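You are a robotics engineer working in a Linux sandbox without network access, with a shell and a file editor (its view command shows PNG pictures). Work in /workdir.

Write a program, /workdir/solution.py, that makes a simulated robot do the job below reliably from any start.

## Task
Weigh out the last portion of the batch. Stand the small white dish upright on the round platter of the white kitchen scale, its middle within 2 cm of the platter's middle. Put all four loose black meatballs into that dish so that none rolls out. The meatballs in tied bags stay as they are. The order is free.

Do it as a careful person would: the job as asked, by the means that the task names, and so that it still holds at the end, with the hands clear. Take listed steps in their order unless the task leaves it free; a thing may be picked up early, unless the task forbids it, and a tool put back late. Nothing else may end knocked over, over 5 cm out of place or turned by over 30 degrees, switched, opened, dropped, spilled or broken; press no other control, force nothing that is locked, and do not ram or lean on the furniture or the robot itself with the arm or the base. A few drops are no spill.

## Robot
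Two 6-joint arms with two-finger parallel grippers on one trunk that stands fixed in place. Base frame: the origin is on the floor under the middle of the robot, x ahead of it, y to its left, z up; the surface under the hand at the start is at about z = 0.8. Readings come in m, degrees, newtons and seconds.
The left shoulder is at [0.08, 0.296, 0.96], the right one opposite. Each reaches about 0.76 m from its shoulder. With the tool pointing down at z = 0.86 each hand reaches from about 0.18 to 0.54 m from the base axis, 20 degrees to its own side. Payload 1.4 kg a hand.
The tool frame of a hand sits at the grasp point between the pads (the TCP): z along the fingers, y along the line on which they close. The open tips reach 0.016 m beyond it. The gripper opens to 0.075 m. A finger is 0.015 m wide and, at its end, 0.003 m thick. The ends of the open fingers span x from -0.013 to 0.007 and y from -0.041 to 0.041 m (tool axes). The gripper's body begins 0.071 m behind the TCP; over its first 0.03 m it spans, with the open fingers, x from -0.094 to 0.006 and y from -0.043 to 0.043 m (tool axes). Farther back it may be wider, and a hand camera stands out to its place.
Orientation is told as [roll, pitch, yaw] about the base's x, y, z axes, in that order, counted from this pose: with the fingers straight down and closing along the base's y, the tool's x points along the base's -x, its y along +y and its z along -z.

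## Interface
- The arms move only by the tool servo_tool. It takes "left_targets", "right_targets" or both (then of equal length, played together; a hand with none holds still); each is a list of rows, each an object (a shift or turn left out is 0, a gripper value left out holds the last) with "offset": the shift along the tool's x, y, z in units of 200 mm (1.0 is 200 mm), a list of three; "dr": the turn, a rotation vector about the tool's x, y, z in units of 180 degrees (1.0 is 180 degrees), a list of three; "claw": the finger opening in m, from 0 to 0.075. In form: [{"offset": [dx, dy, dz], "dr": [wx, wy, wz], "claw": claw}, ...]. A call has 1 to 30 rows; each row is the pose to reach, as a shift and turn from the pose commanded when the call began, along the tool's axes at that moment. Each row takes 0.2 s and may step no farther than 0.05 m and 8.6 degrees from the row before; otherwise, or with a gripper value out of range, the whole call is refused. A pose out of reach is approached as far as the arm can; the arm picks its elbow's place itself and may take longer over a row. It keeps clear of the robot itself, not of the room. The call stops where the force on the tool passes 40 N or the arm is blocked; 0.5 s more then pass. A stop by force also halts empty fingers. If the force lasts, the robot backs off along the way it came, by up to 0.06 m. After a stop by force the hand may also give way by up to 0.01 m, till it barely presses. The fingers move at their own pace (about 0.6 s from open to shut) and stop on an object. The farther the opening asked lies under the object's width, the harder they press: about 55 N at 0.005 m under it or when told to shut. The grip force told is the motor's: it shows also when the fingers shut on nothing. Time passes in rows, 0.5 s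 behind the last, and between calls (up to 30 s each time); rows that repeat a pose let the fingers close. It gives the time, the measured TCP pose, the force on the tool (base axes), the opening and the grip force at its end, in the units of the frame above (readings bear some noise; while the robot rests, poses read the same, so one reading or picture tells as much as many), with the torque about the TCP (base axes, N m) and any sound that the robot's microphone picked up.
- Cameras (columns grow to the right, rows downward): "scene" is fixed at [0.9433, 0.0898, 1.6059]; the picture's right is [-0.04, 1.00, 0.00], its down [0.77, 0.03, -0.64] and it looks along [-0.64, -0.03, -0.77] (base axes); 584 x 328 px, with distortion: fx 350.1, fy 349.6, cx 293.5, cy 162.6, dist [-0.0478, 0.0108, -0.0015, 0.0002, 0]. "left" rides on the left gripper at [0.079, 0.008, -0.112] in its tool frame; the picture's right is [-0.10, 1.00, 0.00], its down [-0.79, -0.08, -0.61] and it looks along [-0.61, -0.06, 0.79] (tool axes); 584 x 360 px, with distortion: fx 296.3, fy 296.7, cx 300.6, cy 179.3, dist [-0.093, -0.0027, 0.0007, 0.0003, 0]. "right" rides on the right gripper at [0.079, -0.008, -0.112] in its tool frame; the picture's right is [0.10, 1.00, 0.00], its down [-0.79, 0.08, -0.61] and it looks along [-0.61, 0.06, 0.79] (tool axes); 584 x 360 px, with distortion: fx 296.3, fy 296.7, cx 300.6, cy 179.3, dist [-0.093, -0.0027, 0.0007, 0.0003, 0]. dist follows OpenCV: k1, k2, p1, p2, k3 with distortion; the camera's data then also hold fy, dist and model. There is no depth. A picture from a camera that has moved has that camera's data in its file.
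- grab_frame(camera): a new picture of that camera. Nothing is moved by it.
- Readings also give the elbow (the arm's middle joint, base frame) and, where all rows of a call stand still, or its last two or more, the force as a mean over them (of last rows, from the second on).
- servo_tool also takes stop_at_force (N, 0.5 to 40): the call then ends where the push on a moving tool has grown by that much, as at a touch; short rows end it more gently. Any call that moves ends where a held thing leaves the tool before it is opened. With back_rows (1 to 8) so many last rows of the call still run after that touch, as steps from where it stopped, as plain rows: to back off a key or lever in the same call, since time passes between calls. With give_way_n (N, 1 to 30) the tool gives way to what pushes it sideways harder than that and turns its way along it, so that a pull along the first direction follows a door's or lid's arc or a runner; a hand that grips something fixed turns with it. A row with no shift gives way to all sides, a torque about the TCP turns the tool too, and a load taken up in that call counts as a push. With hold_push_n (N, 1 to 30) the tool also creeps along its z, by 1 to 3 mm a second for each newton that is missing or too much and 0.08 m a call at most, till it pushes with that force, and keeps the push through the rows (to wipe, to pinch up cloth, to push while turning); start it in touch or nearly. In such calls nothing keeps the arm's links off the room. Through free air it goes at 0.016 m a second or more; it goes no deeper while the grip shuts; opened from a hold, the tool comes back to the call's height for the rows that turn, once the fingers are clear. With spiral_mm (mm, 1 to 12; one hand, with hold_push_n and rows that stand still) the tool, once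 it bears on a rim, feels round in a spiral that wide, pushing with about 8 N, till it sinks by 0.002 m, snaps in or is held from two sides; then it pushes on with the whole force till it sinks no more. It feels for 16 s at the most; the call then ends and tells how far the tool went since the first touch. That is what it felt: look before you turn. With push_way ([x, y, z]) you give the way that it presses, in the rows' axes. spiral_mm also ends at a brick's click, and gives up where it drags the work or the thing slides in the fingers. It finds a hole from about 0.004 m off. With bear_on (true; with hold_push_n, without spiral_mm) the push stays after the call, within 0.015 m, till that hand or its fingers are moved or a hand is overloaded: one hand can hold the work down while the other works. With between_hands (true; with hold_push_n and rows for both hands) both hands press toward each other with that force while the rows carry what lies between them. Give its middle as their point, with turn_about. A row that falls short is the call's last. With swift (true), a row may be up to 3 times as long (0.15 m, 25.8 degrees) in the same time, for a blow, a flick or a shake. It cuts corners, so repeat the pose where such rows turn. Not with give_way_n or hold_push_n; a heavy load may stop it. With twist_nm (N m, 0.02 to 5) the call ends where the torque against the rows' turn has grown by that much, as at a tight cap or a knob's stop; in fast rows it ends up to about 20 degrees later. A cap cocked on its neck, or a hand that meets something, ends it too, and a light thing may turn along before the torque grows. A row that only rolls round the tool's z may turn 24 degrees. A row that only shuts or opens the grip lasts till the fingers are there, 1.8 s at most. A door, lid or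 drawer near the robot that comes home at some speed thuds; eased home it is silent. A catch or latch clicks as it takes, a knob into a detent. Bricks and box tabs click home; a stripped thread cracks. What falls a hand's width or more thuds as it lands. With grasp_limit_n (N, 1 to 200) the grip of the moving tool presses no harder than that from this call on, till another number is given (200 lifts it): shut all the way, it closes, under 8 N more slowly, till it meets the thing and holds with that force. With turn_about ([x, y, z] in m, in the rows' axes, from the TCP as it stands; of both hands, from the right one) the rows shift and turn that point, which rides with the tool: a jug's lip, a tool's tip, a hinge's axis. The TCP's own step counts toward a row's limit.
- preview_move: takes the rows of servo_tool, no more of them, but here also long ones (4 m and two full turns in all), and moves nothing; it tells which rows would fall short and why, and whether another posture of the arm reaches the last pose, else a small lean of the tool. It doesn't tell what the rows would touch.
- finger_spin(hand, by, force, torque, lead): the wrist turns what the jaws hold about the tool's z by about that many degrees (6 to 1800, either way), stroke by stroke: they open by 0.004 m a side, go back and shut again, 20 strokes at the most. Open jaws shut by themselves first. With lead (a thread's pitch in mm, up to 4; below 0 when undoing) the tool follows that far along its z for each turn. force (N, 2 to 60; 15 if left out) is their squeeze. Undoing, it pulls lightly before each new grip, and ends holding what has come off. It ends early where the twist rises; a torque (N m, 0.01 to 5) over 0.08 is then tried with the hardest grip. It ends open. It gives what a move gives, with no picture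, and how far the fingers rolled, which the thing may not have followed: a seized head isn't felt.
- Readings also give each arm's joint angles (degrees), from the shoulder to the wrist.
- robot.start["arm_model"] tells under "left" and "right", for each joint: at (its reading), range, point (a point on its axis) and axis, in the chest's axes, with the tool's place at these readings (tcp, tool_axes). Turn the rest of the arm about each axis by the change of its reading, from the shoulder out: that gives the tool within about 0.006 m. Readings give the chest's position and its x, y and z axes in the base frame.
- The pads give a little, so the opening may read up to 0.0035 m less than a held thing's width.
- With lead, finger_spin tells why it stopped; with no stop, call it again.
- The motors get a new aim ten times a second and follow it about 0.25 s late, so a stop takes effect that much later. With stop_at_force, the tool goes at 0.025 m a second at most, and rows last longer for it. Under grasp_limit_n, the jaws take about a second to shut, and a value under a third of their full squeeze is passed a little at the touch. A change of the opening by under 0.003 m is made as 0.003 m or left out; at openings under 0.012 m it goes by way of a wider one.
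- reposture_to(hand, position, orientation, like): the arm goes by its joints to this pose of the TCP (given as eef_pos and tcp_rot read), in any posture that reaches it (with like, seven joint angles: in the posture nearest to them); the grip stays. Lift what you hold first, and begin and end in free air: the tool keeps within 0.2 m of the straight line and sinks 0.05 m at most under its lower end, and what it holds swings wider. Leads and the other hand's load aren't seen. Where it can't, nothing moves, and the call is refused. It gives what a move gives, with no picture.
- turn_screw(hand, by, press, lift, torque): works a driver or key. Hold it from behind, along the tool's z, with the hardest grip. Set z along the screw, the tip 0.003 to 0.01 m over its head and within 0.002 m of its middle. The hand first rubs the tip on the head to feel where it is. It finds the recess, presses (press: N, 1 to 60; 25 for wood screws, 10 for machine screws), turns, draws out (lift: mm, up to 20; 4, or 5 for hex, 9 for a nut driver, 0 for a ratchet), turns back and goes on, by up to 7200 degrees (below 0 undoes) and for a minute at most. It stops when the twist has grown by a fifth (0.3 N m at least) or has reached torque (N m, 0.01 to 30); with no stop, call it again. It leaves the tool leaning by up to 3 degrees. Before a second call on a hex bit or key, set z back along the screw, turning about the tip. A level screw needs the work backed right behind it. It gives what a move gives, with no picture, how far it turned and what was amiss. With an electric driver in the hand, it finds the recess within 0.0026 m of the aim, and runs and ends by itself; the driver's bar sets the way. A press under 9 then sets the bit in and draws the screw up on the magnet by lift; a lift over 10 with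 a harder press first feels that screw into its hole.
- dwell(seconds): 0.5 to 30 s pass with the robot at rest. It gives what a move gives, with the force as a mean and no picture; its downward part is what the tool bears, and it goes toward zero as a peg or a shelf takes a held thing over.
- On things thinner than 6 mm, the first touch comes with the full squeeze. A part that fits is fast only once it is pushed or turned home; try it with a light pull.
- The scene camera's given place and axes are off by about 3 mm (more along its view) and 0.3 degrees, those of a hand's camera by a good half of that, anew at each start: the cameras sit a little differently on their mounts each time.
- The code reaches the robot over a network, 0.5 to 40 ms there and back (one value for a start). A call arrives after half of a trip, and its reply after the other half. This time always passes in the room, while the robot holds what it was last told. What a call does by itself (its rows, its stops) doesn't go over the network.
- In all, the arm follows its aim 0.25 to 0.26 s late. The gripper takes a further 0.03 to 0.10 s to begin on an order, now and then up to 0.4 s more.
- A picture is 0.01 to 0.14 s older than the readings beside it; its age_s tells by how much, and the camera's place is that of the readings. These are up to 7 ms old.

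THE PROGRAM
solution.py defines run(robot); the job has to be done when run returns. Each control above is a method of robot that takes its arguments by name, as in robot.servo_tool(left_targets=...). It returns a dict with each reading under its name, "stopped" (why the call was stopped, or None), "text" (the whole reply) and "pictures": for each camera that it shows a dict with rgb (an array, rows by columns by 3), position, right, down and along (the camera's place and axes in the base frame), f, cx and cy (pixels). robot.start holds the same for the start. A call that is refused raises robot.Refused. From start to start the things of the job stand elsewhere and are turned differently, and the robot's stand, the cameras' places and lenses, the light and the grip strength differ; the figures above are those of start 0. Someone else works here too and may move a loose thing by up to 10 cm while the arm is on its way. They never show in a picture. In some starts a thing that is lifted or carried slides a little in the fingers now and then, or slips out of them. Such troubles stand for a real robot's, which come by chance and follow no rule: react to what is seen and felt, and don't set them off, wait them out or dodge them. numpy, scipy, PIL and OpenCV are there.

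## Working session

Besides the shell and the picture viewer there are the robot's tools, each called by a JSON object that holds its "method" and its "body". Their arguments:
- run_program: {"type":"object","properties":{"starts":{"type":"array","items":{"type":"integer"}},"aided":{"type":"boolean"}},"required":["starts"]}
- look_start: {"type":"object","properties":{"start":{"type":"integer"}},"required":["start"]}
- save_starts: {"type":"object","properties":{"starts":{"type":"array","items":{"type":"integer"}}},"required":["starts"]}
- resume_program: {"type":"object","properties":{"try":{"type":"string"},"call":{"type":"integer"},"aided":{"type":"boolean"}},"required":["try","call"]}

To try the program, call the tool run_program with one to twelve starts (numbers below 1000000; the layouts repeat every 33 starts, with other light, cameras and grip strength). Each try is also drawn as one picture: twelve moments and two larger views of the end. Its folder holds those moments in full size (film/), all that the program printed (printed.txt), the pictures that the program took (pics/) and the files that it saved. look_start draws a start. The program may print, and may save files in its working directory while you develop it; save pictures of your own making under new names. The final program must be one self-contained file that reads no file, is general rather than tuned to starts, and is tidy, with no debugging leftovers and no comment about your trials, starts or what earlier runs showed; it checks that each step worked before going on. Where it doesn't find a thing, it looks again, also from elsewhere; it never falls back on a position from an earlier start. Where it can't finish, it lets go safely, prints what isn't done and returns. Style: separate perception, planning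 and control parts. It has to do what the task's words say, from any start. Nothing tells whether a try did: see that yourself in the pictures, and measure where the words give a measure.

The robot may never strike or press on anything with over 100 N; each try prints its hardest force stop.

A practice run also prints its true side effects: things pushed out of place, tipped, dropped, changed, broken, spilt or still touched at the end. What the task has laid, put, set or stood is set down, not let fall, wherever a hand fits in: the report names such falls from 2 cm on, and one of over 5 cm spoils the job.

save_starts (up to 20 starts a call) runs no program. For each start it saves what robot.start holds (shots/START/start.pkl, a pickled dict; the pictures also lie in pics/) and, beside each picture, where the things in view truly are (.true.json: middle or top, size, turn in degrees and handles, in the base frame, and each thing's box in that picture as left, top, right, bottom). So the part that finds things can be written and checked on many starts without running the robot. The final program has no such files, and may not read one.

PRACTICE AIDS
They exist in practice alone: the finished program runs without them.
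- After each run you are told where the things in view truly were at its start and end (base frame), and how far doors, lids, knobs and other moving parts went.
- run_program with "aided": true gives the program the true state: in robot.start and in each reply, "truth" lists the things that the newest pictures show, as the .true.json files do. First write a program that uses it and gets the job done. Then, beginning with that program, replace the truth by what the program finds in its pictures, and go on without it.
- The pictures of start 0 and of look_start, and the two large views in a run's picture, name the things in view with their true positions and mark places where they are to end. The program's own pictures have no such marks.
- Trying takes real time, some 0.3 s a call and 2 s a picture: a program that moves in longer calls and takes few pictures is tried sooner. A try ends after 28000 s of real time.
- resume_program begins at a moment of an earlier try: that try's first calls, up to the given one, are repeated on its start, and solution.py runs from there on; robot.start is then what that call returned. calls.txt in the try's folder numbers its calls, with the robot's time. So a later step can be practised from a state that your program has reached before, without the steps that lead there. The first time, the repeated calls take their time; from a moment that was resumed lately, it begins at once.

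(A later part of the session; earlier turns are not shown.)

```bash
cd /workdir/dev && cat src/c_eyes.py src/d_planning.py
```

```text
def resting_spots(estimate, place):
    """A grid of the centres that a ball can have in the tray, or elsewhere on the table."""
    spots = ground_grid(TABLE + BALL_RADIUS).reshape(-1, 3)
    from_rim = box_distance(to_local(estimate['tray'], spots), TRAY_OPENING)
    if place == 'tray':
        return spots[from_rim < -0.018] + TRAY_FLOOR * UP
    on_scale = to_local(estimate['scale'], spots)
    spots[box_distance(on_scale - [SCALE_OFFSET, 0, 0], SCALE_BOX) < -0.005, 2] += SCALE_HEIGHT
    spots[np.linalg.norm(on_scale[:, :2], axis=1) < PLATTER_RADIUS, 2] = TABLE + PLATTER_HEIGHT + BALL_RADIUS
    return spots[(from_rim > 0.005) & (np.linalg.norm((spots - estimate['dish'][:3])[:, :2], axis=1) > 0.036)]


def ball_outlines(camera, centres, radius, count=20):
    return centres[:, None] + radius * ring(count) @ np.swapaxes(camera.facing(centres), 1, 2)


def share_in_sight(estimate, camera, centres):
    return estimate.in_sight(camera, ball_outlines(camera, centres, BALL_RADIUS)).mean(1)


def ball_scores(estimate, camera, spots):
    """How much of a sharp outline of a ball's size each spot has, less what is light within it."""
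    outlines = ball_outlines(camera, spots, BALL_RADIUS)
    visible = estimate.in_sight(camera, outlines)
    centres = camera.project(spots)[:, None]
    spokes = camera.project(outlines) - centres
    ways, gradient, votes = unit(spokes), camera.gradient(1.0), 0
    for share in np.linspace(0.8, 1.2, 7):
        slopes = sample(gradient, centres + share * spokes)
        outward = (slopes * ways).sum(-1) - np.abs(slopes[..., 0] * ways[..., 1] - slopes[..., 1] * ways[..., 0])
        votes = np.maximum(votes, np.tanh(outward / 0.07) * (1 - 5 * (share - 1) ** 2))
    core = np.median(sample(camera.light, centres + 0.4 * spokes), axis=1, keepdims=True)
    light = np.clip((sample(camera.light, centres + 0.7 * spokes) - core - 0.25) / 0.3, 0, 1)
    return ((votes - 1.5 * light) * visible).sum(1) / np.maximum(visible.sum(1), 14)


def find_balls(estimate, camera, spots, least):
    """The centres of the balls at these spots that score at least that much, the clearest first."""
    spots = spots[estimate.in_sight(camera, spots)]
    cores = np.median(sample(camera.light, camera.project(ball_outlines(camera, spots, 0.5 * BALL_RADIUS, 8))), axis=1)
    spots = spots[cores < np.percentile(camera.light, 90) - 0.65]
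    scores, found = ball_scores(estimate, camera, spots), []
    while scores.max(initial=0) > least:
        distances = np.linalg.norm(spots - spots[scores.argmax()], axis=1)
        weights = np.maximum(scores - 0.85 * scores.max(), 0) * (distances < 0.006)
        found.append((weights @ spots / weights.sum(), scores.max()))
        scores = scores * (distances > 1.5 * BALL_RADIUS)
    return found


def find_balls_in_dish(estimate, camera):
    """The centres, in the dish's frame, of the balls that best cover what is dark inside the dish."""
    dish, grid = estimate['dish'], ground_grid(0.0, ((-0.05, 0.051),) * 2).reshape(-1, 3)
    radii = np.linalg.norm(grid, axis=1)
    mouth = to_base(dish, grid[radii < DISH_RADIUS - 0.004] + DISH_HEIGHT * UP)
    mouth = mouth[camera.sees(mouth)]
    around = to_base(dish, grid[np.abs(radii - DISH_RADIUS) < 0.003] + DISH_HEIGHT * UP)
    white = np.percentile(sample(camera.light, camera.project(around)), 70)
    dark = np.clip((white - 0.6 - sample(camera.light, camera.project(mouth))) / 0.15, -1, 1)
    spots = grid[radii < 0.0255] + (DISH_FLOOR + BALL_RADIUS) * UP
    rays, offsets = unit(mouth - camera.position), to_base(dish, spots) - camera.position
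    covers = (offsets ** 2).sum(1)[:, None] - (offsets @ rays.T) ** 2 < (0.95 * BALL_RADIUS) ** 2
    apart = np.linalg.norm(spots[:, None] - spots, axis=-1) > 1.7 * BALL_RADIUS
    price = 0.25 * np.pi * (BALL_RADIUS / GRID_STEP) ** 2

    def with_best_added(chosen):
        gains = covers @ (dark * ~covers[chosen].any(0)) * apart[chosen].all(0)
        return chosen + [gains.argmax()] if gains.max() > price else chosen

    trials = []
    for first in np.flatnonzero(covers @ dark > price)[::5]:
        chosen = [first]
        for _ in range(BALL_COUNT - 1):
            chosen = with_best_added(chosen)
        for _ in range(2 * BALL_COUNT):
            chosen = with_best_added(chosen[1:])
        trials.append(chosen)
    return spots[max(trials, key=lambda chosen: dark @ covers[chosen].any(0) - price * len(chosen), default=[])]


def cover_hand(view, tcp, axes, opening):
    """Leave the gripper out of its own camera's picture."""
    body = np.array([(x, y, z) for x in (-0.094, 0.0065) for y in (-0.055, 0.055) for z in (-0.064, -0.09)])
    for levels in (FINGER[:3, 0], FINGER[2:, 0]):
        for finger in finger_points(opening, levels):
            view.cover(finger.reshape(-1, 3) @ axes.T + tcp, 5)
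    view.cover(body @ axes.T + tcp, 5)


class Eyes:
    """Takes pictures and keeps the estimate up to date with them."""

    FITS = {'scale': 0.45, 'tray': 0.36, 'dish': 0.45, 'ball': 0.33}
    CLEAR_BALL = 0.48

    def __init__(self, robot, arm, other_arm):
        self.robot, self.arm, self.other_arm = robot, arm, other_arm
        self.estimate = Estimate(arm.kinematics)
        view, (tcp, tool) = View(robot.start['pictures']['left']), arm.kinematics.forward(arm.joints)
        self.mount = (view.position - tcp) @ tool, tool.T @ view.axes

    def take(self, camera):
        """A new picture in which the robot itself is covered."""
        picture = self.robot.grab_frame(camera=camera)['pictures'][camera]
        if camera == 'scene':
            view = View(picture)
            self.estimate.loosen('scene', Estimate.DRIFT['scene'])
            for part in (arm_parts(self.estimate.arm(), self.arm.joints, self.arm.opening)
                         + arm_parts(self.other_arm.kinematics, self.other_arm.joints, FULLY_OPEN)):
                self.estimate.camera(view).cover(part, 3)
            return view
        view = View(picture, self.arm.joints).placed(*self.mount)
        self.estimate.loosen('arm', Estimate.DRIFT['arm'])
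        if self.arm.opening > FULLY_OPEN - 0.0005:
            fitted, fits = self.estimate.fitted(view, ['fingers'])
            if fits.get('fingers', 0) > 0.7:
                self.estimate = fitted
        cover_hand(self.estimate.camera(view), *self.estimate.arm().forward(view.joints), self.arm.opening)
        return view

    def track(self, view):
        """Correct the estimate by the things that fit the picture; give those and the ones that don't fit."""
        names, missed = sorted(self.estimate.known), set()
        while names:
            fitted, fits = self.estimate.fitted(view, names)
            worst = min(fits, key=lambda name: fits[name] - self.FITS[name], default=None)
            if worst is None or fits[worst] >= self.FITS[worst]:
                self.estimate = fitted
                return set(fits), missed
            names.remove(worst)
            missed.add(worst)
        return set(), missed

    def search(self, view, name):
        """Look for a thing all over the table, and forget it if it isn't found."""
        camera = self.estimate.camera(view)
        self.estimate.known.discard(name)
        if name != 'dish':
            score, pose = search_outline(camera, name, range(-180, 180, 4) if name == 'scale' else range(-90, 90, 3))
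        elif 'scale' in self.estimate.known:
            def from_scale(grid):
                return box_distance(to_local(self.estimate['scale'], grid) - [SCALE_OFFSET, 0, 0], SCALE_BOX)
            score, pose = max(search_dish(camera, TABLE, lambda grid: from_scale(grid) > 0.02),
                              search_dish(camera, TABLE + PLATTER_HEIGHT, lambda grid: from_scale(grid) < 0),
                              key=lambda pair: pair[0])
        else:
            return
        if score > {'scale': 0.45, 'tray': 0.33, 'dish': 0.65}[name]:
            self.estimate.place(name, pose)

    def look(self, camera, search=False):
        """Take a picture and learn from it. With search, things that are unknown or have moved are sought."""
        view = self.take(camera)
        self.estimate.loosen('dish', Estimate.DRIFT['dish'])
        before = copy.deepcopy(self.estimate)
        seen, missed = self.track(view)
        wanted = [name for name in ('scale', 'tray', 'dish')
                  if name not in self.estimate.known or (name in missed and camera == 'scene')]
        if search and wanted:
            self.estimate = before
            for name in wanted:
                self.search(view, name)
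            seen, missed = self.track(view)
            self.estimate.known -= missed & set(wanted)
        return Sight(self.estimate.camera(view), seen, missed)

    def balls(self, sight, place):
        spots = resting_spots(self.estimate, place)
        return [centre for centre, _ in find_balls(self.estimate, sight.camera, spots, self.CLEAR_BALL)]

    def balls_in_dish(self, sight):
        return find_balls_in_dish(self.estimate, sight.camera)


Sight = namedtuple('Sight', 'camera seen missed')


# ====================================================================== planning

# A pose of the tool at a thing: the TCP's offset from the thing, the tool's axes, the way from there
# to where the approach begins, and the opening that the fingers have room for.
Grip = namedtuple('Grip', 'offset axes retreat opening')


class Setback(Exception):
    """A step can't be done or didn't work."""


class Obstacles:
    """The things that the hand and its load have to keep clear of."""

    def __init__(self, estimate, balls=(), without=()):
        self.poses = {name: estimate[name] for name in estimate.known - {'ball', *without}}
        self.balls = list(balls)

    def distance(self, points):
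        """Signed distances of points from the things. A floor counts as a little farther than it is."""
        z = points[..., 2]
        gaps = [z - TABLE + 0.002, np.maximum(SIDE_LIMIT - points[..., 1], z - SIDE_HEIGHT)]
        if 'tray' in self.poses:
            local = to_local(self.poses['tray'], points)
            inset = -box_distance(local, TRAY_BOX)
            gaps.append(self.from_section(inset, local[..., 2], TRAY_SECTION))
        if 'dish' in self.poses:
            local = to_local(self.poses['dish'], points)
            radius = np.linalg.norm(local[..., :2], axis=-1)
            gaps.append(self.from_section(radius, local[..., 2], DISH_SECTION) - DISH_WALL / 2)
        if 'scale' in self.poses:
            local = to_local(self.poses['scale'], points)
            gaps.append(np.maximum(box_distance(local - [SCALE_OFFSET, 0, 0], SCALE_BOX), local[..., 2] - PLATTER_HEIGHT))
        gaps += [np.linalg.norm(points - ball, axis=-1) - BALL_RADIUS + 0.002 for ball in self.balls]
        return np.min(gaps, 0)

    @staticmethod
    def from_section(across, z, section):
        beneath = z < np.interp(across, *section.T, left=-1, right=-1)
        return section_distance(across, z, section) * np.where(beneath, -1, 1)

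    def room(self, tcps, axes, points):
        """The least distance of points in the tool frame from the things, for each tool pose."""
        return self.distance(points @ np.swapaxes(axes, 1, 2) + tcps[:, None]).min(1)


def combinations(*ranges):
    return [values.ravel() for values in np.meshgrid(*ranges, indexing='ij')]


def angle_between(axes, other):
    return np.degrees(np.linalg.norm(rotvec_of(axes @ other.T), axis=-1))


def ball_points(centre):
    ways = unit(np.array([way for way in np.array(combinations(*[(-1, 0, 1)] * 3)).T if way.any()], float))
    return centre + BALL_RADIUS * ways


def dish_points():
    profile = [(0.022, 0.0), *(DISH_SECTION[1:] + [DISH_WALL / 2, 0])]
    return np.vstack([radius * ring(12) + z * UP for radius, z in profile])


def serving_spots(served):
    """Spots for the next ball in the dish's frame, and costs that grow as they leave less room for four in a ring."""
    spots = 0.02 * ring(24) + (DISH_FLOOR + BALL_RADIUS) * UP
    gaps = np.linalg.norm(spots[:, None] - served, axis=-1)
    misfits = [sum((np.roll(gaps[:, i], 6 * corner) for i, corner in enumerate(corners)), np.zeros(len(spots)))
               for corners in itertools.permutations((1, 2, 3), len(served))]
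    lifts = np.sqrt(np.maximum((2 * BALL_RADIUS) ** 2 - gaps ** 2, 0)).max(1, initial=0)
    return spots, lifts, 300 * np.min(misfits, 0) + 300 * lifts


class Planner:
    """Plans from the arm's present joint angles, with the arm and the things as they are now estimated."""

    def __init__(self, kinematics, joints, obstacles):
        self.kinematics, self.joints, self.obstacles = kinematics, joints, obstacles
        self.tcp, self.axes = kinematics.forward(joints)

    def choose(self, thing, offsets, axes, retreats, costs, opening, wanted=0.007, least=-0.002):
        """The cost and the best of these grips. Each millimetre that is lacking of the wanted room costs one."""
        costs = costs + 0.012 * angle_between(axes, self.axes)
        points, best = hand_points(opening), (np.inf, None)
        for batch in np.array_split(np.argsort(costs), len(costs) // 150 + 1):
            if costs[batch[0]] >= best[0]:
                break
            usable = np.ones(len(batch), bool)
            for share in (0, 1):
                q, reached = self.kinematics.inverse(thing + offsets[batch] + share * retreats[batch], axes[batch])
                usable &= reached & self.kinematics.at_ease(q)
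            batch = batch[usable]
            if len(batch):
                room = np.min([self.obstacles.room(thing + offsets[batch] + share * retreats[batch], axes[batch], points)
                               for share in (0, 0.15, 0.35, 0.65)], 0)
                totals = np.where(room > least, costs[batch] + 1000 * np.maximum(wanted - room, 0), np.inf)
                i = batch[totals.argmin()]
                best = min(best, (totals.min(), Grip(offsets[i], axes[i], retreats[i], opening)), key=lambda pair: pair[0])
        return best

    @staticmethod
    def best_of(choices, purpose):
        cost, grip = min(choices, key=lambda pair: pair[0])
        if np.isinf(cost):
            raise Setback(f'no room or reach to {purpose}')
        return grip

    def orientations(self, place, headings, pitches, leans):
        """Axes of the tool at a place, and a cost that grows as they depart from straight down."""
        heading, pitch, lean = combinations(headings, pitches, leans)
        costs = 0.005 * np.abs(heading) + 0.04 * np.abs(pitch) + 0.08 * np.abs(lean)
        return tool_axes(self.kinematics.heading(place) + heading, pitch, lean), costs

    def lookout(self, place, distance):
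        """Joint angles at which the hand's camera has a clear view of a place."""
        axes, costs = self.orientations(place, (-30, 0, 30), range(0, 60, 4), (0,))
        offsets = -axes @ [0.15 * distance, 0, distance]
        grip = self.best_of([self.choose(place, offsets, axes, 0 * offsets, costs, FULLY_OPEN, 0.03, 0.02)], 'look')
        return self.joints_at(place + grip.offset, grip.axes)

    def take_ball(self, ball):
        axes, costs = self.orientations(ball, range(-90, 91, 10), range(-15, 51, 3), (-12, -6, 0, 6, 12))
        retreats = -axes[..., 2] * (0.062 / -axes[:, 2, 2])[:, None]
        options = [(BALL_GRIP, 0.044, 0.0), (BALL_GRIP, 0.038, 1.5), (BALL_GRIP + [0.002, 0, 0.001], 0.038, 2.5)]
        return self.best_of([self.choose(ball, -axes @ point, axes, retreats, costs + extra, opening)
                             for point, opening, extra in options], 'take a meatball')

    def serve_ball(self, dish, served, held, width):
        """Where and how to let go of a ball that is held at this point of the tool: as low as there is room."""
        spots, lifts, crowding = serving_spots(served)
        axes, costs = self.orientations(dish[:3], range(-90, 91, 15), range(0, 51, 6), (-12, 0, 12))
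        which, drop, way = combinations(np.argsort(crowding[::2])[:12 if len(served) == 0 else 6] * 2,
                                        (0.004, 0.007, 0.01, 0.013, 0.016), range(len(axes)))
        drop = np.maximum(drop, lifts[which] + 0.001)
        centres = to_base(dish, spots[which]) + drop[:, None] * UP
        retreats = 0.045 * unit(UP - 1.5 * axes[way, :, 2])
        choice = self.choose(dish[:3], centres - dish[:3] - axes[way] @ held, axes[way], retreats,
                             costs[way] + crowding[which] + 500 * drop, width + 0.009, 0.004)
        return self.best_of([choice], 'set the meatball into the dish')

    def take_dish(self, dish, goal):
        """A pinch on the rim, with the fingers along the wall, that also lets the dish be set down at the goal."""
        azimuth, spin = combinations(range(0, 360, 10), (-90, 90))
        around = turn_about(2, azimuth)
        axes = around @ turn_about(1, RIM_SLOPE) @ turn_about(2, spin) @ DOWN_POSE
        offsets = around @ RIM_POINT - axes @ RIM_GRIP
        q, reached = self.kinematics.inverse(goal + offsets, axes)
        reached &= self.kinematics.at_ease(q)
        costs = np.zeros(len(axes))
        for way in (-90, 90):
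            costs[spin == way] = 0 if reached[spin == way].any() else np.inf
        tilt = axes_of(np.append(dish[:5], 0))
        axes, offsets = tilt @ axes, offsets @ tilt.T
        costs += 0.02 * np.abs(self.kinematics.inverse(dish[:3] + offsets, axes)[0][:, 5])
        return self.best_of([self.choose(dish[:3], offsets, axes, -0.06 * axes[..., 2], costs, 0.03)], 'take the dish')

    def set_dish(self, goal, dish):
        """The tool's pose that stands the held dish, now at this pose, upright on the goal."""
        outward, sideways, _ = turn_about(2, self.kinematics.heading(goal)).T
        yaw, tilt = combinations(range(0, 360, 6), (0, 3, 6, 9))
        level = turn(-tilt[:, None] * sideways) @ turn_about(2, yaw) @ axes_of(dish).T
        axes, offsets = level @ self.axes, level @ (self.tcp - dish[:3])
        retreats = np.tile(0.025 * UP - 0.012 * outward, (len(axes), 1))
        return self.best_of([self.choose(goal, offsets, axes, retreats, 1.0 * tilt, 0.022)], 'set the dish down')

    def joints_at(self, tcp, axes):
        q, reached = self.kinematics.inverse(tcp, axes)
        if not np.all(reached):
            raise Setback('a pose is out of reach')
        return q

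    def line(self, tcp, swing=0.0):
        """A joint path that takes the tool along a straight line while the fingers swing outward."""
        shares = np.linspace(0, 1, 7)[1:, None]
        sideways = turn_about(2, self.kinematics.heading(self.tcp))[:, 1]
        return self.joints_at(self.tcp + shares * (tcp - self.tcp), turn(-swing * shares * sideways) @ self.axes)

    def rise(self, height):
        """A joint path straight up, along which the fingers swing outward as far as the reach calls for."""
        for swing in range(0, 30, 2):
            try:
                return self.line(self.tcp + height * UP, swing)
            except Setback:
                continue
        return np.array([self.joints - height / 0.008 * SHOULDER])

    def transit(self, goal, points):
        """A joint path to the goal, arched by the shoulder no more than it takes to clear the things."""
        shares = np.linspace(0, 1, 21)[:, None]
        paths = [self.joints + shares * (goal - self.joints) - arch * np.sin(np.pi * shares) ** 0.6 * SHOULDER
                 for arch in (0, 2, 4, 6, 9, 12, 16, 22)]
        for path in paths:
            room = self.obstacles.room(*self.kinematics.forward(path), points)
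            if np.all(room >= np.minimum(0.018, np.interp(shares[:, 0], (0, 1), room[[0, -1]])) - 0.002):
                return path[1:]
        raise Setback('no clear path')
```

```bash
cd /workdir/dev && cat src/e_control.py src/f_job.py
```

```text
# ======================================================================= control

class Arm:
    """Moves an arm along joint paths.

    A joint trails its command by its play, so the command leads the aim by that much. What the
    joints still miss their aim by is taken to stay the same through a short move.
    """

    PLAY = np.array([0.18, 0.78, 0.33, 0.17, 0.25, 0.27])

    def __init__(self, robot, hand):
        self.robot, self.hand = robot, hand
        self.kinematics = Kinematics(robot.start, hand)
        self.read(robot.start)
        self.aim, self.lead = self.joints, np.zeros(6)

    def read(self, reply):
        self.joints = np.array(reply[f'{self.hand}_joint angles'])[self.kinematics.used]
        self.opening = reply[f'{self.hand}_opening']

    def send(self, rows, **options):
        reply = self.robot.servo_tool(**{f'{self.hand}_targets': rows}, **options)
        self.read(reply)
        return reply

    def rows_along(self, commands, step):
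        """Commands at even steps along these, the first and the last included."""
        tcps, axes = self.kinematics.forward(commands)
        turned = np.degrees(np.linalg.norm(rotvec_of(axes[1:] @ np.swapaxes(axes[:-1], 1, 2)), axis=1))
        lengths = np.maximum(np.linalg.norm(np.diff(tcps, axis=0), axis=1) / step, turned / 5.5)
        marks = np.append(0, np.cumsum(lengths + 1e-6))
        times = np.append(np.linspace(0, marks[-1], int(marks[-1]) + 2), marks[-1])
        return np.stack([np.interp(times, marks, column) for column in commands.T], -1)

    def follow(self, path, step):
        """Go along a joint path in rows no longer than step."""
        nearness = np.clip(1.5 - np.abs(path - self.joints).max(1, keepdims=True) / 16, 0, 1)
        commands = [self.aim + self.lead]
        for aim in path + nearness * (self.aim - self.joints):
            self.lead = np.where(np.abs(aim - self.aim) > 0.01, self.PLAY * np.sign(aim - self.aim), self.lead)
            commands += [self.aim + 0.25 * (aim - self.aim) + self.lead, aim + self.lead]
            self.aim = aim
        rows = self.rows_along(np.array(commands), step)
        for first in range(0, len(rows) - 1, 30):
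            tcps, axes = self.kinematics.forward(rows[first:first + 31])
            reply = self.send([{'offset': (shift / 0.2).tolist(), 'dr': (twist / np.pi).tolist()}
                               for shift, twist in zip((tcps[1:] - tcps[0]) @ axes[0], rotvec_of(axes[0].T @ axes[1:]))])
            if reply['stopped'] or np.linalg.norm(self.kinematics.forward(self.joints)[0] - tcps[-1]) > 0.025:
                self.aim, self.lead = self.joints, np.zeros(6)
                raise Setback(f"the arm stopped short ({reply['stopped'] or 'it did not arrive'})")

    def set_fingers(self, opening, force=None):
        self.send([{'claw': float(opening)}] * 2, **({'grasp_limit_n': force} if force else {}))

# =========================================================================== job

class Job:
    """Looks, does the next step, checks it, and repeats."""

    STEP_LIMIT = 18
    DISH_FORCE, BALL_FORCE = 30, 5
    OFF_CENTRE = 0.012

    def __init__(self, robot):
        self.arm, self.other_arm = Arm(robot, 'left'), Arm(robot, 'right')
        self.eyes = Eyes(robot, self.arm, self.other_arm)
        self.load = NO_POINTS
        self.loose, self.served, self.delivered = [], NO_POINTS, 0

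    @property
    def estimate(self):
        return self.eyes.estimate

    def planner(self, balls=None, without=()):
        balls = [*self.loose, *to_base(self.estimate['dish'], self.served)] if balls is None else balls
        return Planner(self.estimate.arm(), self.arm.joints, Obstacles(self.estimate, balls, without))

    def tool(self):
        return self.estimate.arm().forward(self.arm.joints)

    # ---- moves

    def travel(self, goal, without=()):
        points = np.vstack([hand_points(self.arm.opening), self.load])
        self.arm.follow(self.planner(without=without).transit(goal, points), 0.016 if len(self.load) else 0.028)

    def hover(self, thing, grip, without=()):
        self.travel(self.planner().joints_at(thing + grip.offset + grip.retreat, grip.axes), without)

    def slide(self, thing, grip, share):
        """Go along the grip's approach till that share of it is left."""
        self.arm.follow(self.planner().line(thing + grip.offset + share * grip.retreat), 0.008)

    def land(self, thing, grip):
        """Go to the end of the grip's approach, a little short at first so that no joint has to turn back."""
        self.slide(thing, grip, 0.04)
        for _ in range(2):
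            miss = thing + grip.offset - self.tool()[0]
            if np.linalg.norm(miss[:2]) < 0.0018 and -0.002 < miss[2] < 0.004:
                return
            self.slide(thing, grip, 0)
        if np.linalg.norm(thing + grip.offset - self.tool()[0]) > 0.007:
            raise Setback('something is in the way of the fingers')

    def rise(self, height):
        self.arm.follow(self.planner().rise(height), 0.01)

    def park_other_arm(self):
        kinematics = self.other_arm.kinematics
        planner = Planner(kinematics, self.other_arm.joints, Obstacles(self.estimate))
        lifted = planner.rise(max(PARKING[2] - planner.tcp[2], 0.01))
        self.other_arm.follow(np.array([*lifted, planner.joints_at(PARKING, tool_axes(-25, 0))]), 0.03)

    # ---- looking

    def lookouts(self):
        yield np.array([0.36, 0.15, TABLE]), 0.22
        for name, along, distance in (('dish', 0, 0.1), ('tray', -0.09, 0.15)):
            if name in self.estimate.known:
                yield to_base(self.estimate[name], np.array([along, 0, 0.02])), distance
        for x, y in ((0.45, -0.08), (0.3, 0.34), (0.3, 0.0), (0.5, 0.3)):
            yield np.array([x, y, TABLE]), 0.22

    def survey(self):
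        """Look from one place after another till the things are found and the balls are accounted for."""
        self.estimate.known.discard('ball')
        loose = []
        for place, distance in self.lookouts():
            self.travel(self.planner().lookout(place, distance))
            if self.arm.opening < FULLY_OPEN - 0.003:
                self.arm.set_fingers(FULLY_OPEN)
            sights = [self.eyes.look(camera, search=True) for camera in ('scene', 'left')]
            if not self.estimate.known >= {'scale', 'tray', 'dish'}:
                continue
            self.served = self.eyes.balls_in_dish(sights[0])
            for sight in sights:
                for ball in self.eyes.balls(sight, 'tray'):
                    if all(np.linalg.norm(ball - other) > 1.5 * BALL_RADIUS for other in loose):
                        loose.append(ball)
            self.loose = loose
            if len(loose) + max(len(self.served), self.delivered if loose else 0) >= BALL_COUNT:
                return
        if not self.estimate.known >= {'scale', 'tray', 'dish'}:
            raise Setback('the scale, the tray or the dish is not to be seen')

    def confirm(self, name, cameras):
        """Look again, and give up the step if the thing is in sight of a camera and isn't where it was."""
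        sights = []
        for camera in cameras:
            sights.append(self.eyes.look(camera))
            if name in sights[-1].seen:
                return sights[-1]
            if name in sights[-1].missed:
                raise Setback(f'the {name} is not where it was')

    def platter(self):
        return to_base(self.estimate['scale'], PLATTER_HEIGHT * UP)

    def dish_is_placed(self):
        offset = self.estimate['dish'][:3] - self.platter()
        return np.linalg.norm(offset[:2]) < self.OFF_CENTRE and abs(offset[2]) < 0.01

    # ---- the dish

    def take_dish(self):
        def plan():
            return self.planner(self.loose, ['dish']).take_dish(self.estimate['dish'], self.platter())

        grip = plan()
        self.arm.set_fingers(grip.opening)
        self.hover(self.estimate['dish'][:3], grip)
        self.confirm('dish', ['left', 'scene'])
        grip = plan()
        self.hover(self.estimate['dish'][:3], grip)
        self.slide(self.estimate['dish'][:3], grip, 0.45)
        self.confirm('dish', ['left'])
        self.land(self.estimate['dish'][:3], grip)
        self.arm.set_fingers(0, self.DISH_FORCE)
        self.note_dish_in_hand()
        self.rise(0.03)
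        self.measure_dish_in_hand()

    def note_dish_in_hand(self):
        tcp, axes = self.tool()
        dish = self.estimate['dish']
        self.dish_in_hand = (dish[:3] - tcp) @ axes, axes.T @ axes_of(dish)[:, 2]
        self.load = (to_base(dish, dish_points()) - tcp) @ axes

    def measure_dish_in_hand(self):
        tcp, axes = self.tool()
        foot, normal = self.dish_in_hand
        tilt = np.cross(UP, axes @ normal)
        tilt = unit(tilt) * np.degrees(np.arcsin(np.linalg.norm(tilt)))
        self.estimate.place('dish', np.array([*(tcp + axes @ foot), *tilt[:2], 0]), Estimate.IN_HAND)
        if 'dish' not in self.eyes.look('left').seen:
            raise Setback('the dish is not in the fingers')
        self.note_dish_in_hand()

    def set_dish_down(self):
        def plan():
            return self.planner(self.loose, ['dish']).set_dish(self.platter(), self.estimate['dish'])

        self.hover(self.platter(), plan(), ['dish'])
        self.measure_dish_in_hand()
        grip = plan()
        self.hover(self.platter(), grip, ['dish'])
        self.slide(self.platter(), grip, 0.4)
        self.land(self.platter(), grip)
        self.arm.set_fingers(grip.opening)
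        self.load = NO_POINTS
        self.estimate.place('dish', standing(*self.platter()))
        self.slide(self.platter(), grip._replace(retreat=-0.05 * grip.axes[:, 2]), 1)

    # ---- the balls

    def take_ball(self):
        ball = self.loose.pop(0)
        self.estimate.place('ball', standing(*ball))
        grip = self.planner().take_ball(ball)
        self.arm.set_fingers(grip.opening)
        self.hover(ball, grip)
        self.confirm('ball', ['left', 'scene'])
        grip = self.planner().take_ball(self.estimate['ball'][:3])
        if abs(grip.opening - self.arm.opening) > 0.003:
            self.arm.set_fingers(grip.opening)
        self.hover(self.estimate['ball'][:3], grip)
        self.slide(self.estimate['ball'][:3], grip, 0.4)
        self.confirm('ball', ['left'])
        self.land(self.estimate['ball'][:3], grip)
        self.arm.set_fingers(0, self.BALL_FORCE)
        self.estimate.known.discard('ball')
        self.check_ball_in_hand()
        tcp, axes = self.tool()
        self.ball_in_hand = (self.estimate['ball'][:3] - tcp) @ axes * [1, 0, 1]
        self.load = ball_points(self.ball_in_hand)
        self.rise(0.06)
        self.check_ball_in_hand()

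    def check_ball_in_hand(self):
        if not 0.016 < self.arm.opening < 0.033:
            self.load = NO_POINTS
            raise Setback('no meatball is in the fingers')

    def serve_ball(self):
        def plan():
            return self.planner().serve_ball(self.estimate['dish'], self.served[:3], self.ball_in_hand, self.arm.opening)

        grip = plan()
        self.hover(self.estimate['dish'][:3], grip._replace(retreat=-0.07 * grip.axes[:, 2]))
        self.check_ball_in_hand()
        self.confirm('dish', ['left', 'scene'])
        self.slide(self.estimate['dish'][:3], grip, 0.5)
        self.land(self.estimate['dish'][:3], grip)
        self.check_ball_in_hand()
        self.arm.set_fingers(grip.opening)
        self.load = NO_POINTS
        self.delivered += 1
        self.slide(self.estimate['dish'][:3], grip, 1)

    # ---- the whole

    def back_off(self):
        self.load = NO_POINTS
        self.arm.set_fingers(0.036)
        self.rise(max(0.01, TABLE + 0.11 - self.tool()[0][2]))

    def run(self):
        self.park_other_arm()
        for _ in range(self.STEP_LIMIT):
            try:
                self.survey()
                if not self.dish_is_placed():
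                    self.take_dish()
                    self.set_dish_down()
                elif self.loose:
                    self.take_ball()
                    self.serve_ball()
                else:
                    break
            except Setback as setback:
                print(f'Setback: {setback}.')
                self.back_off()
        print(f'{len(self.served)} meatballs are in the dish.')


def run(robot):
    Job(robot).run()
```

```bash
cd /workdir/dev && cat debug_tail.py e5.py show.py v1.py t_dish.py t_plan.py common.py; ls ../runs ../runs/008_start0 ../runs/008_start0/film
```

```text
# ---- practice-only logging
import pickle as _pk, time as _time, traceback as _tb
np.set_printoptions(precision=1, suppress=True, linewidth=200)
_LOG, _PICS, _NOW = [], [], {'t': 0, 'truth': {}}
def _say(*a): _LOG.append('%6.1f ' % _NOW['t'] + ' '.join(str(x) for x in a))
def _truth(r):
    if 'truth' in r:
        T = {}
        for t in r['truth']: T.setdefault(t['name'], []).append(t)
        _NOW['truth'] = T
def _wrap(cls, name, after=None, before=None):
    f = getattr(cls, name)
    def g(self, *a, **k):
        if before: before(self, *a, **k)
        r = f(self, *a, **k)
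        if after: after(self, r, *a, **k)
        return r
    setattr(cls, name, g)
def _sent(self, r, rows, **o):
    _NOW['t'] = r['time']; _NOW['n'] = _NOW.get('n', 0) + 1
    extra = [l for l in r['text'].split('\n') if l and not l.startswith(('time', 'left_', 'right_', 'chest', 'left joints allow', 'right joints allow', 'truth'))]
    if extra or r['stopped']: _say('TEXT', r['stopped'], str(extra)[:400])
    if 'claw' in rows[0]: _say('  claw %.3f -> %.4f grip %s' % (rows[0]['claw'], self.opening, r[self.hand + '_grip_force']))
    _NOW['F'] = r[self.hand + '_contact_force']
def _moved(self, r, path, *a):
    _say('  move', self.hand, self.kinematics.forward(self.joints)[0] * 1e3, 'miss', (self.kinematics.forward(self.joints)[0] - self.kinematics.forward(path[-1])[0]) * 1e3, 'F', _NOW['F'], 'open %.4f' % self.opening)
def _landed(self, r, thing, grip):
    _say('  LANDED', (self.tool()[0] - thing - grip.offset) * 1e3, 'ang %.1f' % angle_between(self.tool()[1], grip.axes), 'F', _NOW['F'])
def _indish(self, r, sight):
    _say('  in dish', np.round(r[:, :2] * 1e3).astype(int).tolist())
    for P in _PICS[-2:]:
        if P['free'] is sight.camera.free: P['balls'] += list(to_base(self.estimate['dish'], r))
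def _prelook(self, camera, **k):
    _NOW['pre'] = self.estimate.arm().forward(self.arm.joints); _NOW['st'] = self.estimate.state.copy(); _NOW['fits'] = []
def _looked(self, sight, camera, **k):
    E = self.estimate; p, R = E.arm().forward(self.arm.joints); p0, R0 = _NOW['pre']
    th = ' '.join('%s%s' % (n[0], np.round((E[n][:3] - _NOW['st'][E.ROWS[n]][:3]) * 1e3, 1).tolist()) for n in ('dish', 'ball') if n in sight.seen)
    _say('LOOK #%d' % (len(_PICS)), camera, 'arm', (p - p0) * 1e3, '%.1fdeg' % np.degrees(np.linalg.norm(rotvec_of(R @ R0.T))), th, ' / '.join(' '.join('%s%.2f' % (n[0], x) for n, x in f.items()) for f in _NOW['fits'] if f), 'MISSED %s' % sight.missed if sight.missed else '')
    _PICS.append(dict(camera=camera, picture=_NOW['pic'], q=self.arm.joints.copy(), opening=self.arm.opening, free=sight.camera.free, mount=self.mount, state=E.state.copy(), cov=E.cov.copy(), known=set(E.known), t=_NOW['t'], truth=_NOW['truth'], balls=[], step=_NOW.get('step')))
def _balls(self, r, sight, place, *a):
    _say('  balls', place, [np.round(b * 1e3).astype(int).tolist() for b in r])
    for P in _PICS[-2:]:
        if P['free'] is sight.camera.free: P['balls'] += list(r)
def _planned(name):
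    def f(self, g, thing, *a):
        p = np.asarray(thing)[:3] + g.offset
        room = min(self.obstacles.room((p + k * g.retreat)[None], g.axes[None], hand_points(g.opening))[0] for k in (0, .15, .35, .65))
        if name == 'serve_ball': _say('  spot', (g.offset + g.axes @ a[1]) * 1e3, 'held', a[1] * 1e3)
        _say('  plan', name, 'at', np.asarray(thing)[:3] * 1e3, 'off', g.offset * 1e3, 'tilt %.0f lean %.0f open %.0f room %.1f' % (np.degrees(np.arccos(-g.axes[2, 2])), np.degrees(np.arcsin(g.axes[2, 1])), g.opening * 1e3, room * 1e3), 'q', self.kinematics.inverse(p, g.axes)[0].round())
    return f
_wrap(Arm, 'send', _sent); _wrap(Arm, 'follow', _moved); _wrap(Job, 'land', _landed); _wrap(Eyes, 'balls_in_dish', _indish)
_wrap(Eyes, 'look', _looked, _prelook); _wrap(Eyes, 'balls', _balls)
_wrap(Estimate, 'fitted', lambda s, r, *a: _NOW.setdefault('fits', []).append(r[1]))
for _n in ('take_ball', 'serve_ball', 'take_dish', 'set_dish'): _wrap(Planner, _n, _planned(_n))
for _n in ('survey', 'take_dish', 'set_dish_down', 'take_ball', 'serve_ball', 'back_off'):
    _wrap(Job, _n, None, lambda s, *a, _n=_n, **k: (_NOW.update(step=_n), _say('==', _n, 'call', _NOW.get('n', 0))))
_wrap(Job, 'measure_dish_in_hand', lambda s, r: _say('  in hand', s.dish_in_hand[0] * 1e3, 'tilt', s.estimate['dish'][3:5], 'foot', s.estimate['dish'][:3] * 1e3))
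_init = Setback.__init__
def _setback(self, *a):
    _init(self, *a)
    if 'out of reach' not in a[0]: _say('SETBACK', *a)
Setback.__init__ = _setback
_run = run
class _Robot:
    def __init__(s, robot): s.r = robot
    def __getattr__(s, n): return getattr(s.r, n)
    def grab_frame(s, camera):
        r = s.r.grab_frame(camera=camera); _NOW['pic'] = r['pictures'][camera]; _NOW['n'] = _NOW.get('n', 0) + 1; _truth(r); return r
def run(robot):
    t = _time.time()
    try:
        _run(_Robot(robot))
    except BaseException:
        _say(_tb.format_exc()); raise
    finally:
        _say('real %.0f s, cpu %.0f s' % (_time.time() - t, _time.process_time()))
        open('dbg.txt', 'w').write('\n'.join(_LOG) + '\n')
        for P in _PICS: P['picture'] = dict(P['picture'], rgb=cv2.imencode('.png', P['picture']['rgb'])[1]); P['free'] = cv2.imencode('.png', P['free'])[1]
        _pk.dump(({k: v for k, v in robot.start.items() if k != 'pictures'}, _PICS), open('pics.pkl', 'wb'))

def _run(robot):
    J = Job(robot); J.park_other_arm(); J.survey(); out = []
    for azimuth, spin in [(a, s) for a in range(60, 301, 15) for s in (-90, 90)]:
        if (azimuth < 180) != (spin == -90): continue
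        around = turn_about(2, azimuth)
        axes = around @ turn_about(1, RIM_SLOPE) @ turn_about(2, spin) @ DOWN_POSE
        grip = Grip(around @ RIM_POINT - axes @ RIM_GRIP, axes, -0.06 * axes[:, 2], 0.03)
        try:
            if J.arm.opening > .032: J.arm.set_fingers(0.03)
            J.hover(J.estimate['dish'][:3], grip)
        except Setback as e:
            out.append((azimuth, str(e))); continue
        J.estimate.loosen('dish', spread_of((.004, .004, 0), 0)); J.eyes.look('left')
        row = []
        for share in (0.15, 0.075, 0.0):
            J.slide(J.estimate['dish'][:3], grip, share)
            depth = (to_base(J.estimate['dish'], around @ np.array([0.0408, 0, DISH_HEIGHT])) - J.tool()[0]) @ J.tool()[1][:, 2]
            J.arm.set_fingers(0, 6); a = J.arm.opening
            if share == 0: J.arm.set_fingers(0, 30); a = (a, J.arm.opening)
            row.append((round(float(16 - depth * 1e3), 1), np.round(np.array(a) * 1e3, 1).tolist())); J.arm.set_fingers(0.026)
        out.append((azimuth, _NOW['truth']['dip dish'][0].get('turn', _NOW['truth']['dip dish'][0].get('yaw')), row))
        J.slide(J.estimate['dish'][:3], grip, 1)
    for o in out: print(o)
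import sys,glob
from common import *
exec(source('abc'))
def read(run):
    d=glob.glob(f'/workdir/runs/{run}*')[0]; st,P=pickle.load(open(d+'/pics.pkl','rb'))
    for p in P: p['picture']['rgb']=cv2.imdecode(p['picture']['rgb'],1); p['free']=cv2.imdecode(p['free'],0)
    return st,P
def restore(st,p):
    E=Estimate(Kinematics(st,'left')); E.state=p['state'].copy(); E.cov=p['cov'].copy(); E.known=set(p['known'])
    v=View(p['picture'],p['q'] if p['camera']=='left' else None); v.free=p['free']
    if p['camera']=='left':
        t,A=E.kinematics.forward(p['q']); v=v.placed(*p.get('mount',((v.position-t)@A,A.T@v.axes)))
    return E,v
if __name__=='__main__':
    st,P=read(sys.argv[1]); ims=[]; raw='raw' in sys.argv
    for i in [int(a) for a in sys.argv[2:] if a.lstrip('-').isdigit()]:
        p=P[i]; E,v=restore(st,p); im=p['picture']['rgb'].copy() if raw or not E.known else overlay(p['picture']['rgb'],E,v,sorted(E.known),1,extra=p['balls'])
        cv2.putText(im,f"{i} {p['step']}",(3,im.shape[0]-6),0,.5,(255,255,0),1); ims.append(im)
    save('a.png',grid(ims,3 if len(ims)>4 else 2))
from show import *
np.set_printoptions(precision=1,suppress=True,linewidth=200)
st,P=read(sys.argv[1]); ims=[]
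for i in map(int,sys.argv[2:]):
    p=P[i]; E,v=restore(st,p); cam=E.camera(v); c=E['dish'][:3]+[0,0,.02]; u=cam.project(c); s=cam.scale(c)*.055
    M=np.array([[150/s,0,150-u[0]*150/s],[0,150/s,150-u[1]*150/s]])
    im=cv2.warpAffine(p['picture']['rgb'],M,(300,300),flags=cv2.INTER_CUBIC); im=np.clip(im*1.4,0,255).astype(np.uint8)
    T=[np.array(t['centre']) for t in p['truth'].get('black meatball',[])]; D=p['truth'].get('dip dish')
    if D: print(i,'dish',np.array(D[0]['centre'])*1e3,'est',E['dish'][:3]*1e3,[(t-D[0]['centre']+[0,0,.015])*1e3 for t in T if np.linalg.norm(t-c)<.06])
    cv2.putText(im,str(i),(3,15),0,.5,(255,255,0),1); ims.append(im)
save('a.png',grid(ims,5))
from show import *
np.set_printoptions(precision=0,suppress=True,linewidth=200)
for run in sys.argv[1:]:
  st,P=read(run); print(run)
  for i,p in enumerate(P):
    if 'dish' not in p['known'] or p['camera']!='scene': continue
    E,v=restore(st,p); D=p['truth'].get('dip dish'); tcp=E.arm().forward(p['q'])[0]
    T=[np.array(t['centre'])-D[0]['centre'] for t in p['truth'].get('black meatball',[])] if D else []
    T=[(t[:2]*1e3).round().astype(int).tolist() for t in T if np.linalg.norm(t)<.045]
    if not T or tcp[2]<1 or np.linalg.norm((tcp-E['dish'][:3])[:2])<.15: continue
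    r=find_balls_in_dish(E,E.camera(v)); S=p['truth']['scale platter'][0]['centre']
    print(i,(r[:,:2]*1e3).round().astype(int).tolist(),'true',T,'dish err',(E['dish'][:3]-D[0]['centre']+[0,0,.015])*1e3,'scale err',(E['scale'][:2]-S[:2])*1e3)
import sys,time
from common import *
exec(source('abcd'))
np.set_printoptions(precision=1,suppress=True,linewidth=190)
def desc(P,thing,g,ob=None):
    q=P.joints_at(thing+g.offset,g.axes); z=g.axes[:,2]; room=min(P.obstacles.room((thing+g.offset+k*g.retreat)[None],g.axes[None],hand_points(g.opening))[0] for k in (0,.1,.2,.4,.6))
    return 'q %s tilt %.0f lean %.0f open %.0f room %.1f'%(q,np.degrees(np.arccos(-z[2])),np.degrees(np.arcsin(g.axes[2,1])),g.opening*1e3,room*1e3)
for s in map(int,sys.argv[1:]):
    st=load(s); T=things(s); K=Kinematics(st,'left'); E=Estimate(K)
    E.place('scale',standing(*T['platter'][:2])); E.place('tray',standing(*(T['tray'][:2]+.001),yaw=-2.6)); E.place('dish',standing(*T['dish'][:2]))
    B=list(T['balls']); t=time.time(); pl=T['platter']
    q=Planner(K,K.HOME,Obstacles(E,B)).lookout(np.array([.36,.15,.8]),.22); print(s,'look',K.forward(q)[0]*1e3,q,'dish',T['dish']*1e3,pl*1e3)
    P=Planner(K,q,Obstacles(E,B,['dish'])); g=P.take_dish(E['dish'],pl); print('  dish',desc(P,E['dish'][:3],g),'%.1f'%(time.time()-t)); t=time.time()
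    P=Planner(K,P.joints_at(E['dish'][:3]+g.offset,g.axes),P.obstacles); g=P.set_dish(pl,E['dish']); print('  set ',desc(P,pl,g),'%.1f'%(time.time()-t))
    E.place('dish',standing(*pl))
    for k in range(4):
        t=time.time(); P=Planner(K,q,Obstacles(E,B[:k]+B[k+1:]))
        try: g=P.take_ball(B[k]); print('  b%d  '%k,desc(P,B[k],g),(-g.offset@g.axes)*1e3,'%.1f'%(time.time()-t))
        except Setback as e: print('  b%d'%k,e)
    for inn in ([],[pl+[0,0,.015]],[pl+[.015*np.cos(a),.015*np.sin(a),.016] for a in (0,2.1,4.2)]):
        t=time.time(); P=Planner(K,q,Obstacles(E,inn)); g=P.serve_ball(pl,resting_spots(E,'dish'),BALL_GRIP,.025); print('  put ',desc(P,pl,g),(g.offset+g.axes@BALL_GRIP)*1e3,'%.1f'%(time.time()-t))
import pickle, json, numpy as np, cv2
def load(s):
    return pickle.load(open(f'/workdir/shots/{s}/start.pkl','rb'))
def truth(s):
    out={}
    for c in ('scene','left','right'):
        for t in json.load(open(f'/workdir/shots/{s}/pics/000_{c}.true.json'))['things']:
            out[(t['name'],tuple(t['centre']))]=t
    return list(out.values())
def save(name,rgb): cv2.imwrite('/workdir/view/'+name,np.ascontiguousarray(rgb[...,::-1]))
def grid(ims,nc):
    h=max(i.shape[0] for i in ims); w=max(i.shape[1] for i in ims)
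    nr=(len(ims)+nc-1)//nc
    G=np.zeros((nr*h,nc*w,3),np.uint8)
    for k,i in enumerate(ims):
        G[k//nc*h:k//nc*h+i.shape[0],k%nc*w:k%nc*w+i.shape[1]]=i
    return G
def zoom(im,box,k,gain=1.0):
    c=im[box[1]:box[3],box[0]:box[2]].astype(np.float32)
    return np.clip(cv2.resize(c,None,fx=k,fy=k,interpolation=cv2.INTER_CUBIC)*gain,0,255).astype(np.uint8)
def things(s):
    T=truth(s); g=lambda n:[np.array(t['centre']) for t in T if t['name']==n]
    pl=g('scale platter')[0]
    return dict(dish=g('dip dish')[0]+[0,0,.015],platter=pl+[0,0,.004],balls=np.array(g('black meatball')),tray=pl+[.194,.26,.015])
def ticks(im,box,k,step=20):
    for x in range(-(-box[0]//step)*step,box[2],step):
        X=int((x-box[0]+.5)*k); cv2.line(im,(X,0),(X,im.shape[0]),(0,160,255),1); cv2.putText(im,str(x),(X+2,12),0,.4,(255,255,0),1)
    for y in range(-(-box[1]//step)*step,box[3],step):
        Y=int((y-box[1]+.5)*k); cv2.line(im,(0,Y),(im.shape[1],Y),(0,160,255),1); cv2.putText(im,str(y),(2,Y-2),0,.4,(255,255,0),1)
    return im
def source(parts='ab'):
    import glob
    return '\n'.join(open(f).read() for f in sorted(glob.glob('/workdir/dev/src/*.py')) if f.split('/')[-1][0] in parts)
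def overlay(rgb,E,view,names,k=2,box=None,gain=1.0,extra=()):
    cam,P,_=E.edges(view,names); uv=cam.project(P); vis=E.in_sight(cam,P)
    box=box or (0,0,rgb.shape[1],rgb.shape[0]); box=[int(max(0,b)) for b in box]
    rgb=rgb.copy(); edge=cv2.morphologyEx(view.free,cv2.MORPH_GRADIENT,np.ones((2,2)))>0; rgb[edge]=(0,90,200)
    im=zoom(rgb,box,k,gain)
    for p,v in zip((uv-box[:2]+.5)*k-.5,vis):
        if abs(p).max()<5000: cv2.circle(im,tuple(np.round(p).astype(int)),1,(0,255,0) if v else (255,0,0),-1)
    for e in extra:
        p=(cam.project(e)-box[:2]+.5)*k-.5
        if abs(p).max()<5000: cv2.circle(im,tuple(np.round(p).astype(int)),int(cam.scale(e)*.013*k),(255,255,0),1)
    return im
../runs:
003_start0
004_start0
005_start11
005_start4
005_start6
005_start8
006_start4
007_start4
007_start6
008_start0
008_start1
008_start2
008_start3
008_start5
008_start8
009_start4

../runs/008_start0:
calls.txt
dbg.txt
film
film.png
pics
pics.pkl
printed.txt
solution.py

../runs/008_start0/film:
00_0s.png
01_26s.png
02_49s.png
03_71s.png
04_84s.png
05_103s.png
06_123s.png
07_140s.png
08_157s.png
09_199s.png
10_230s.png
11_249s.png
```

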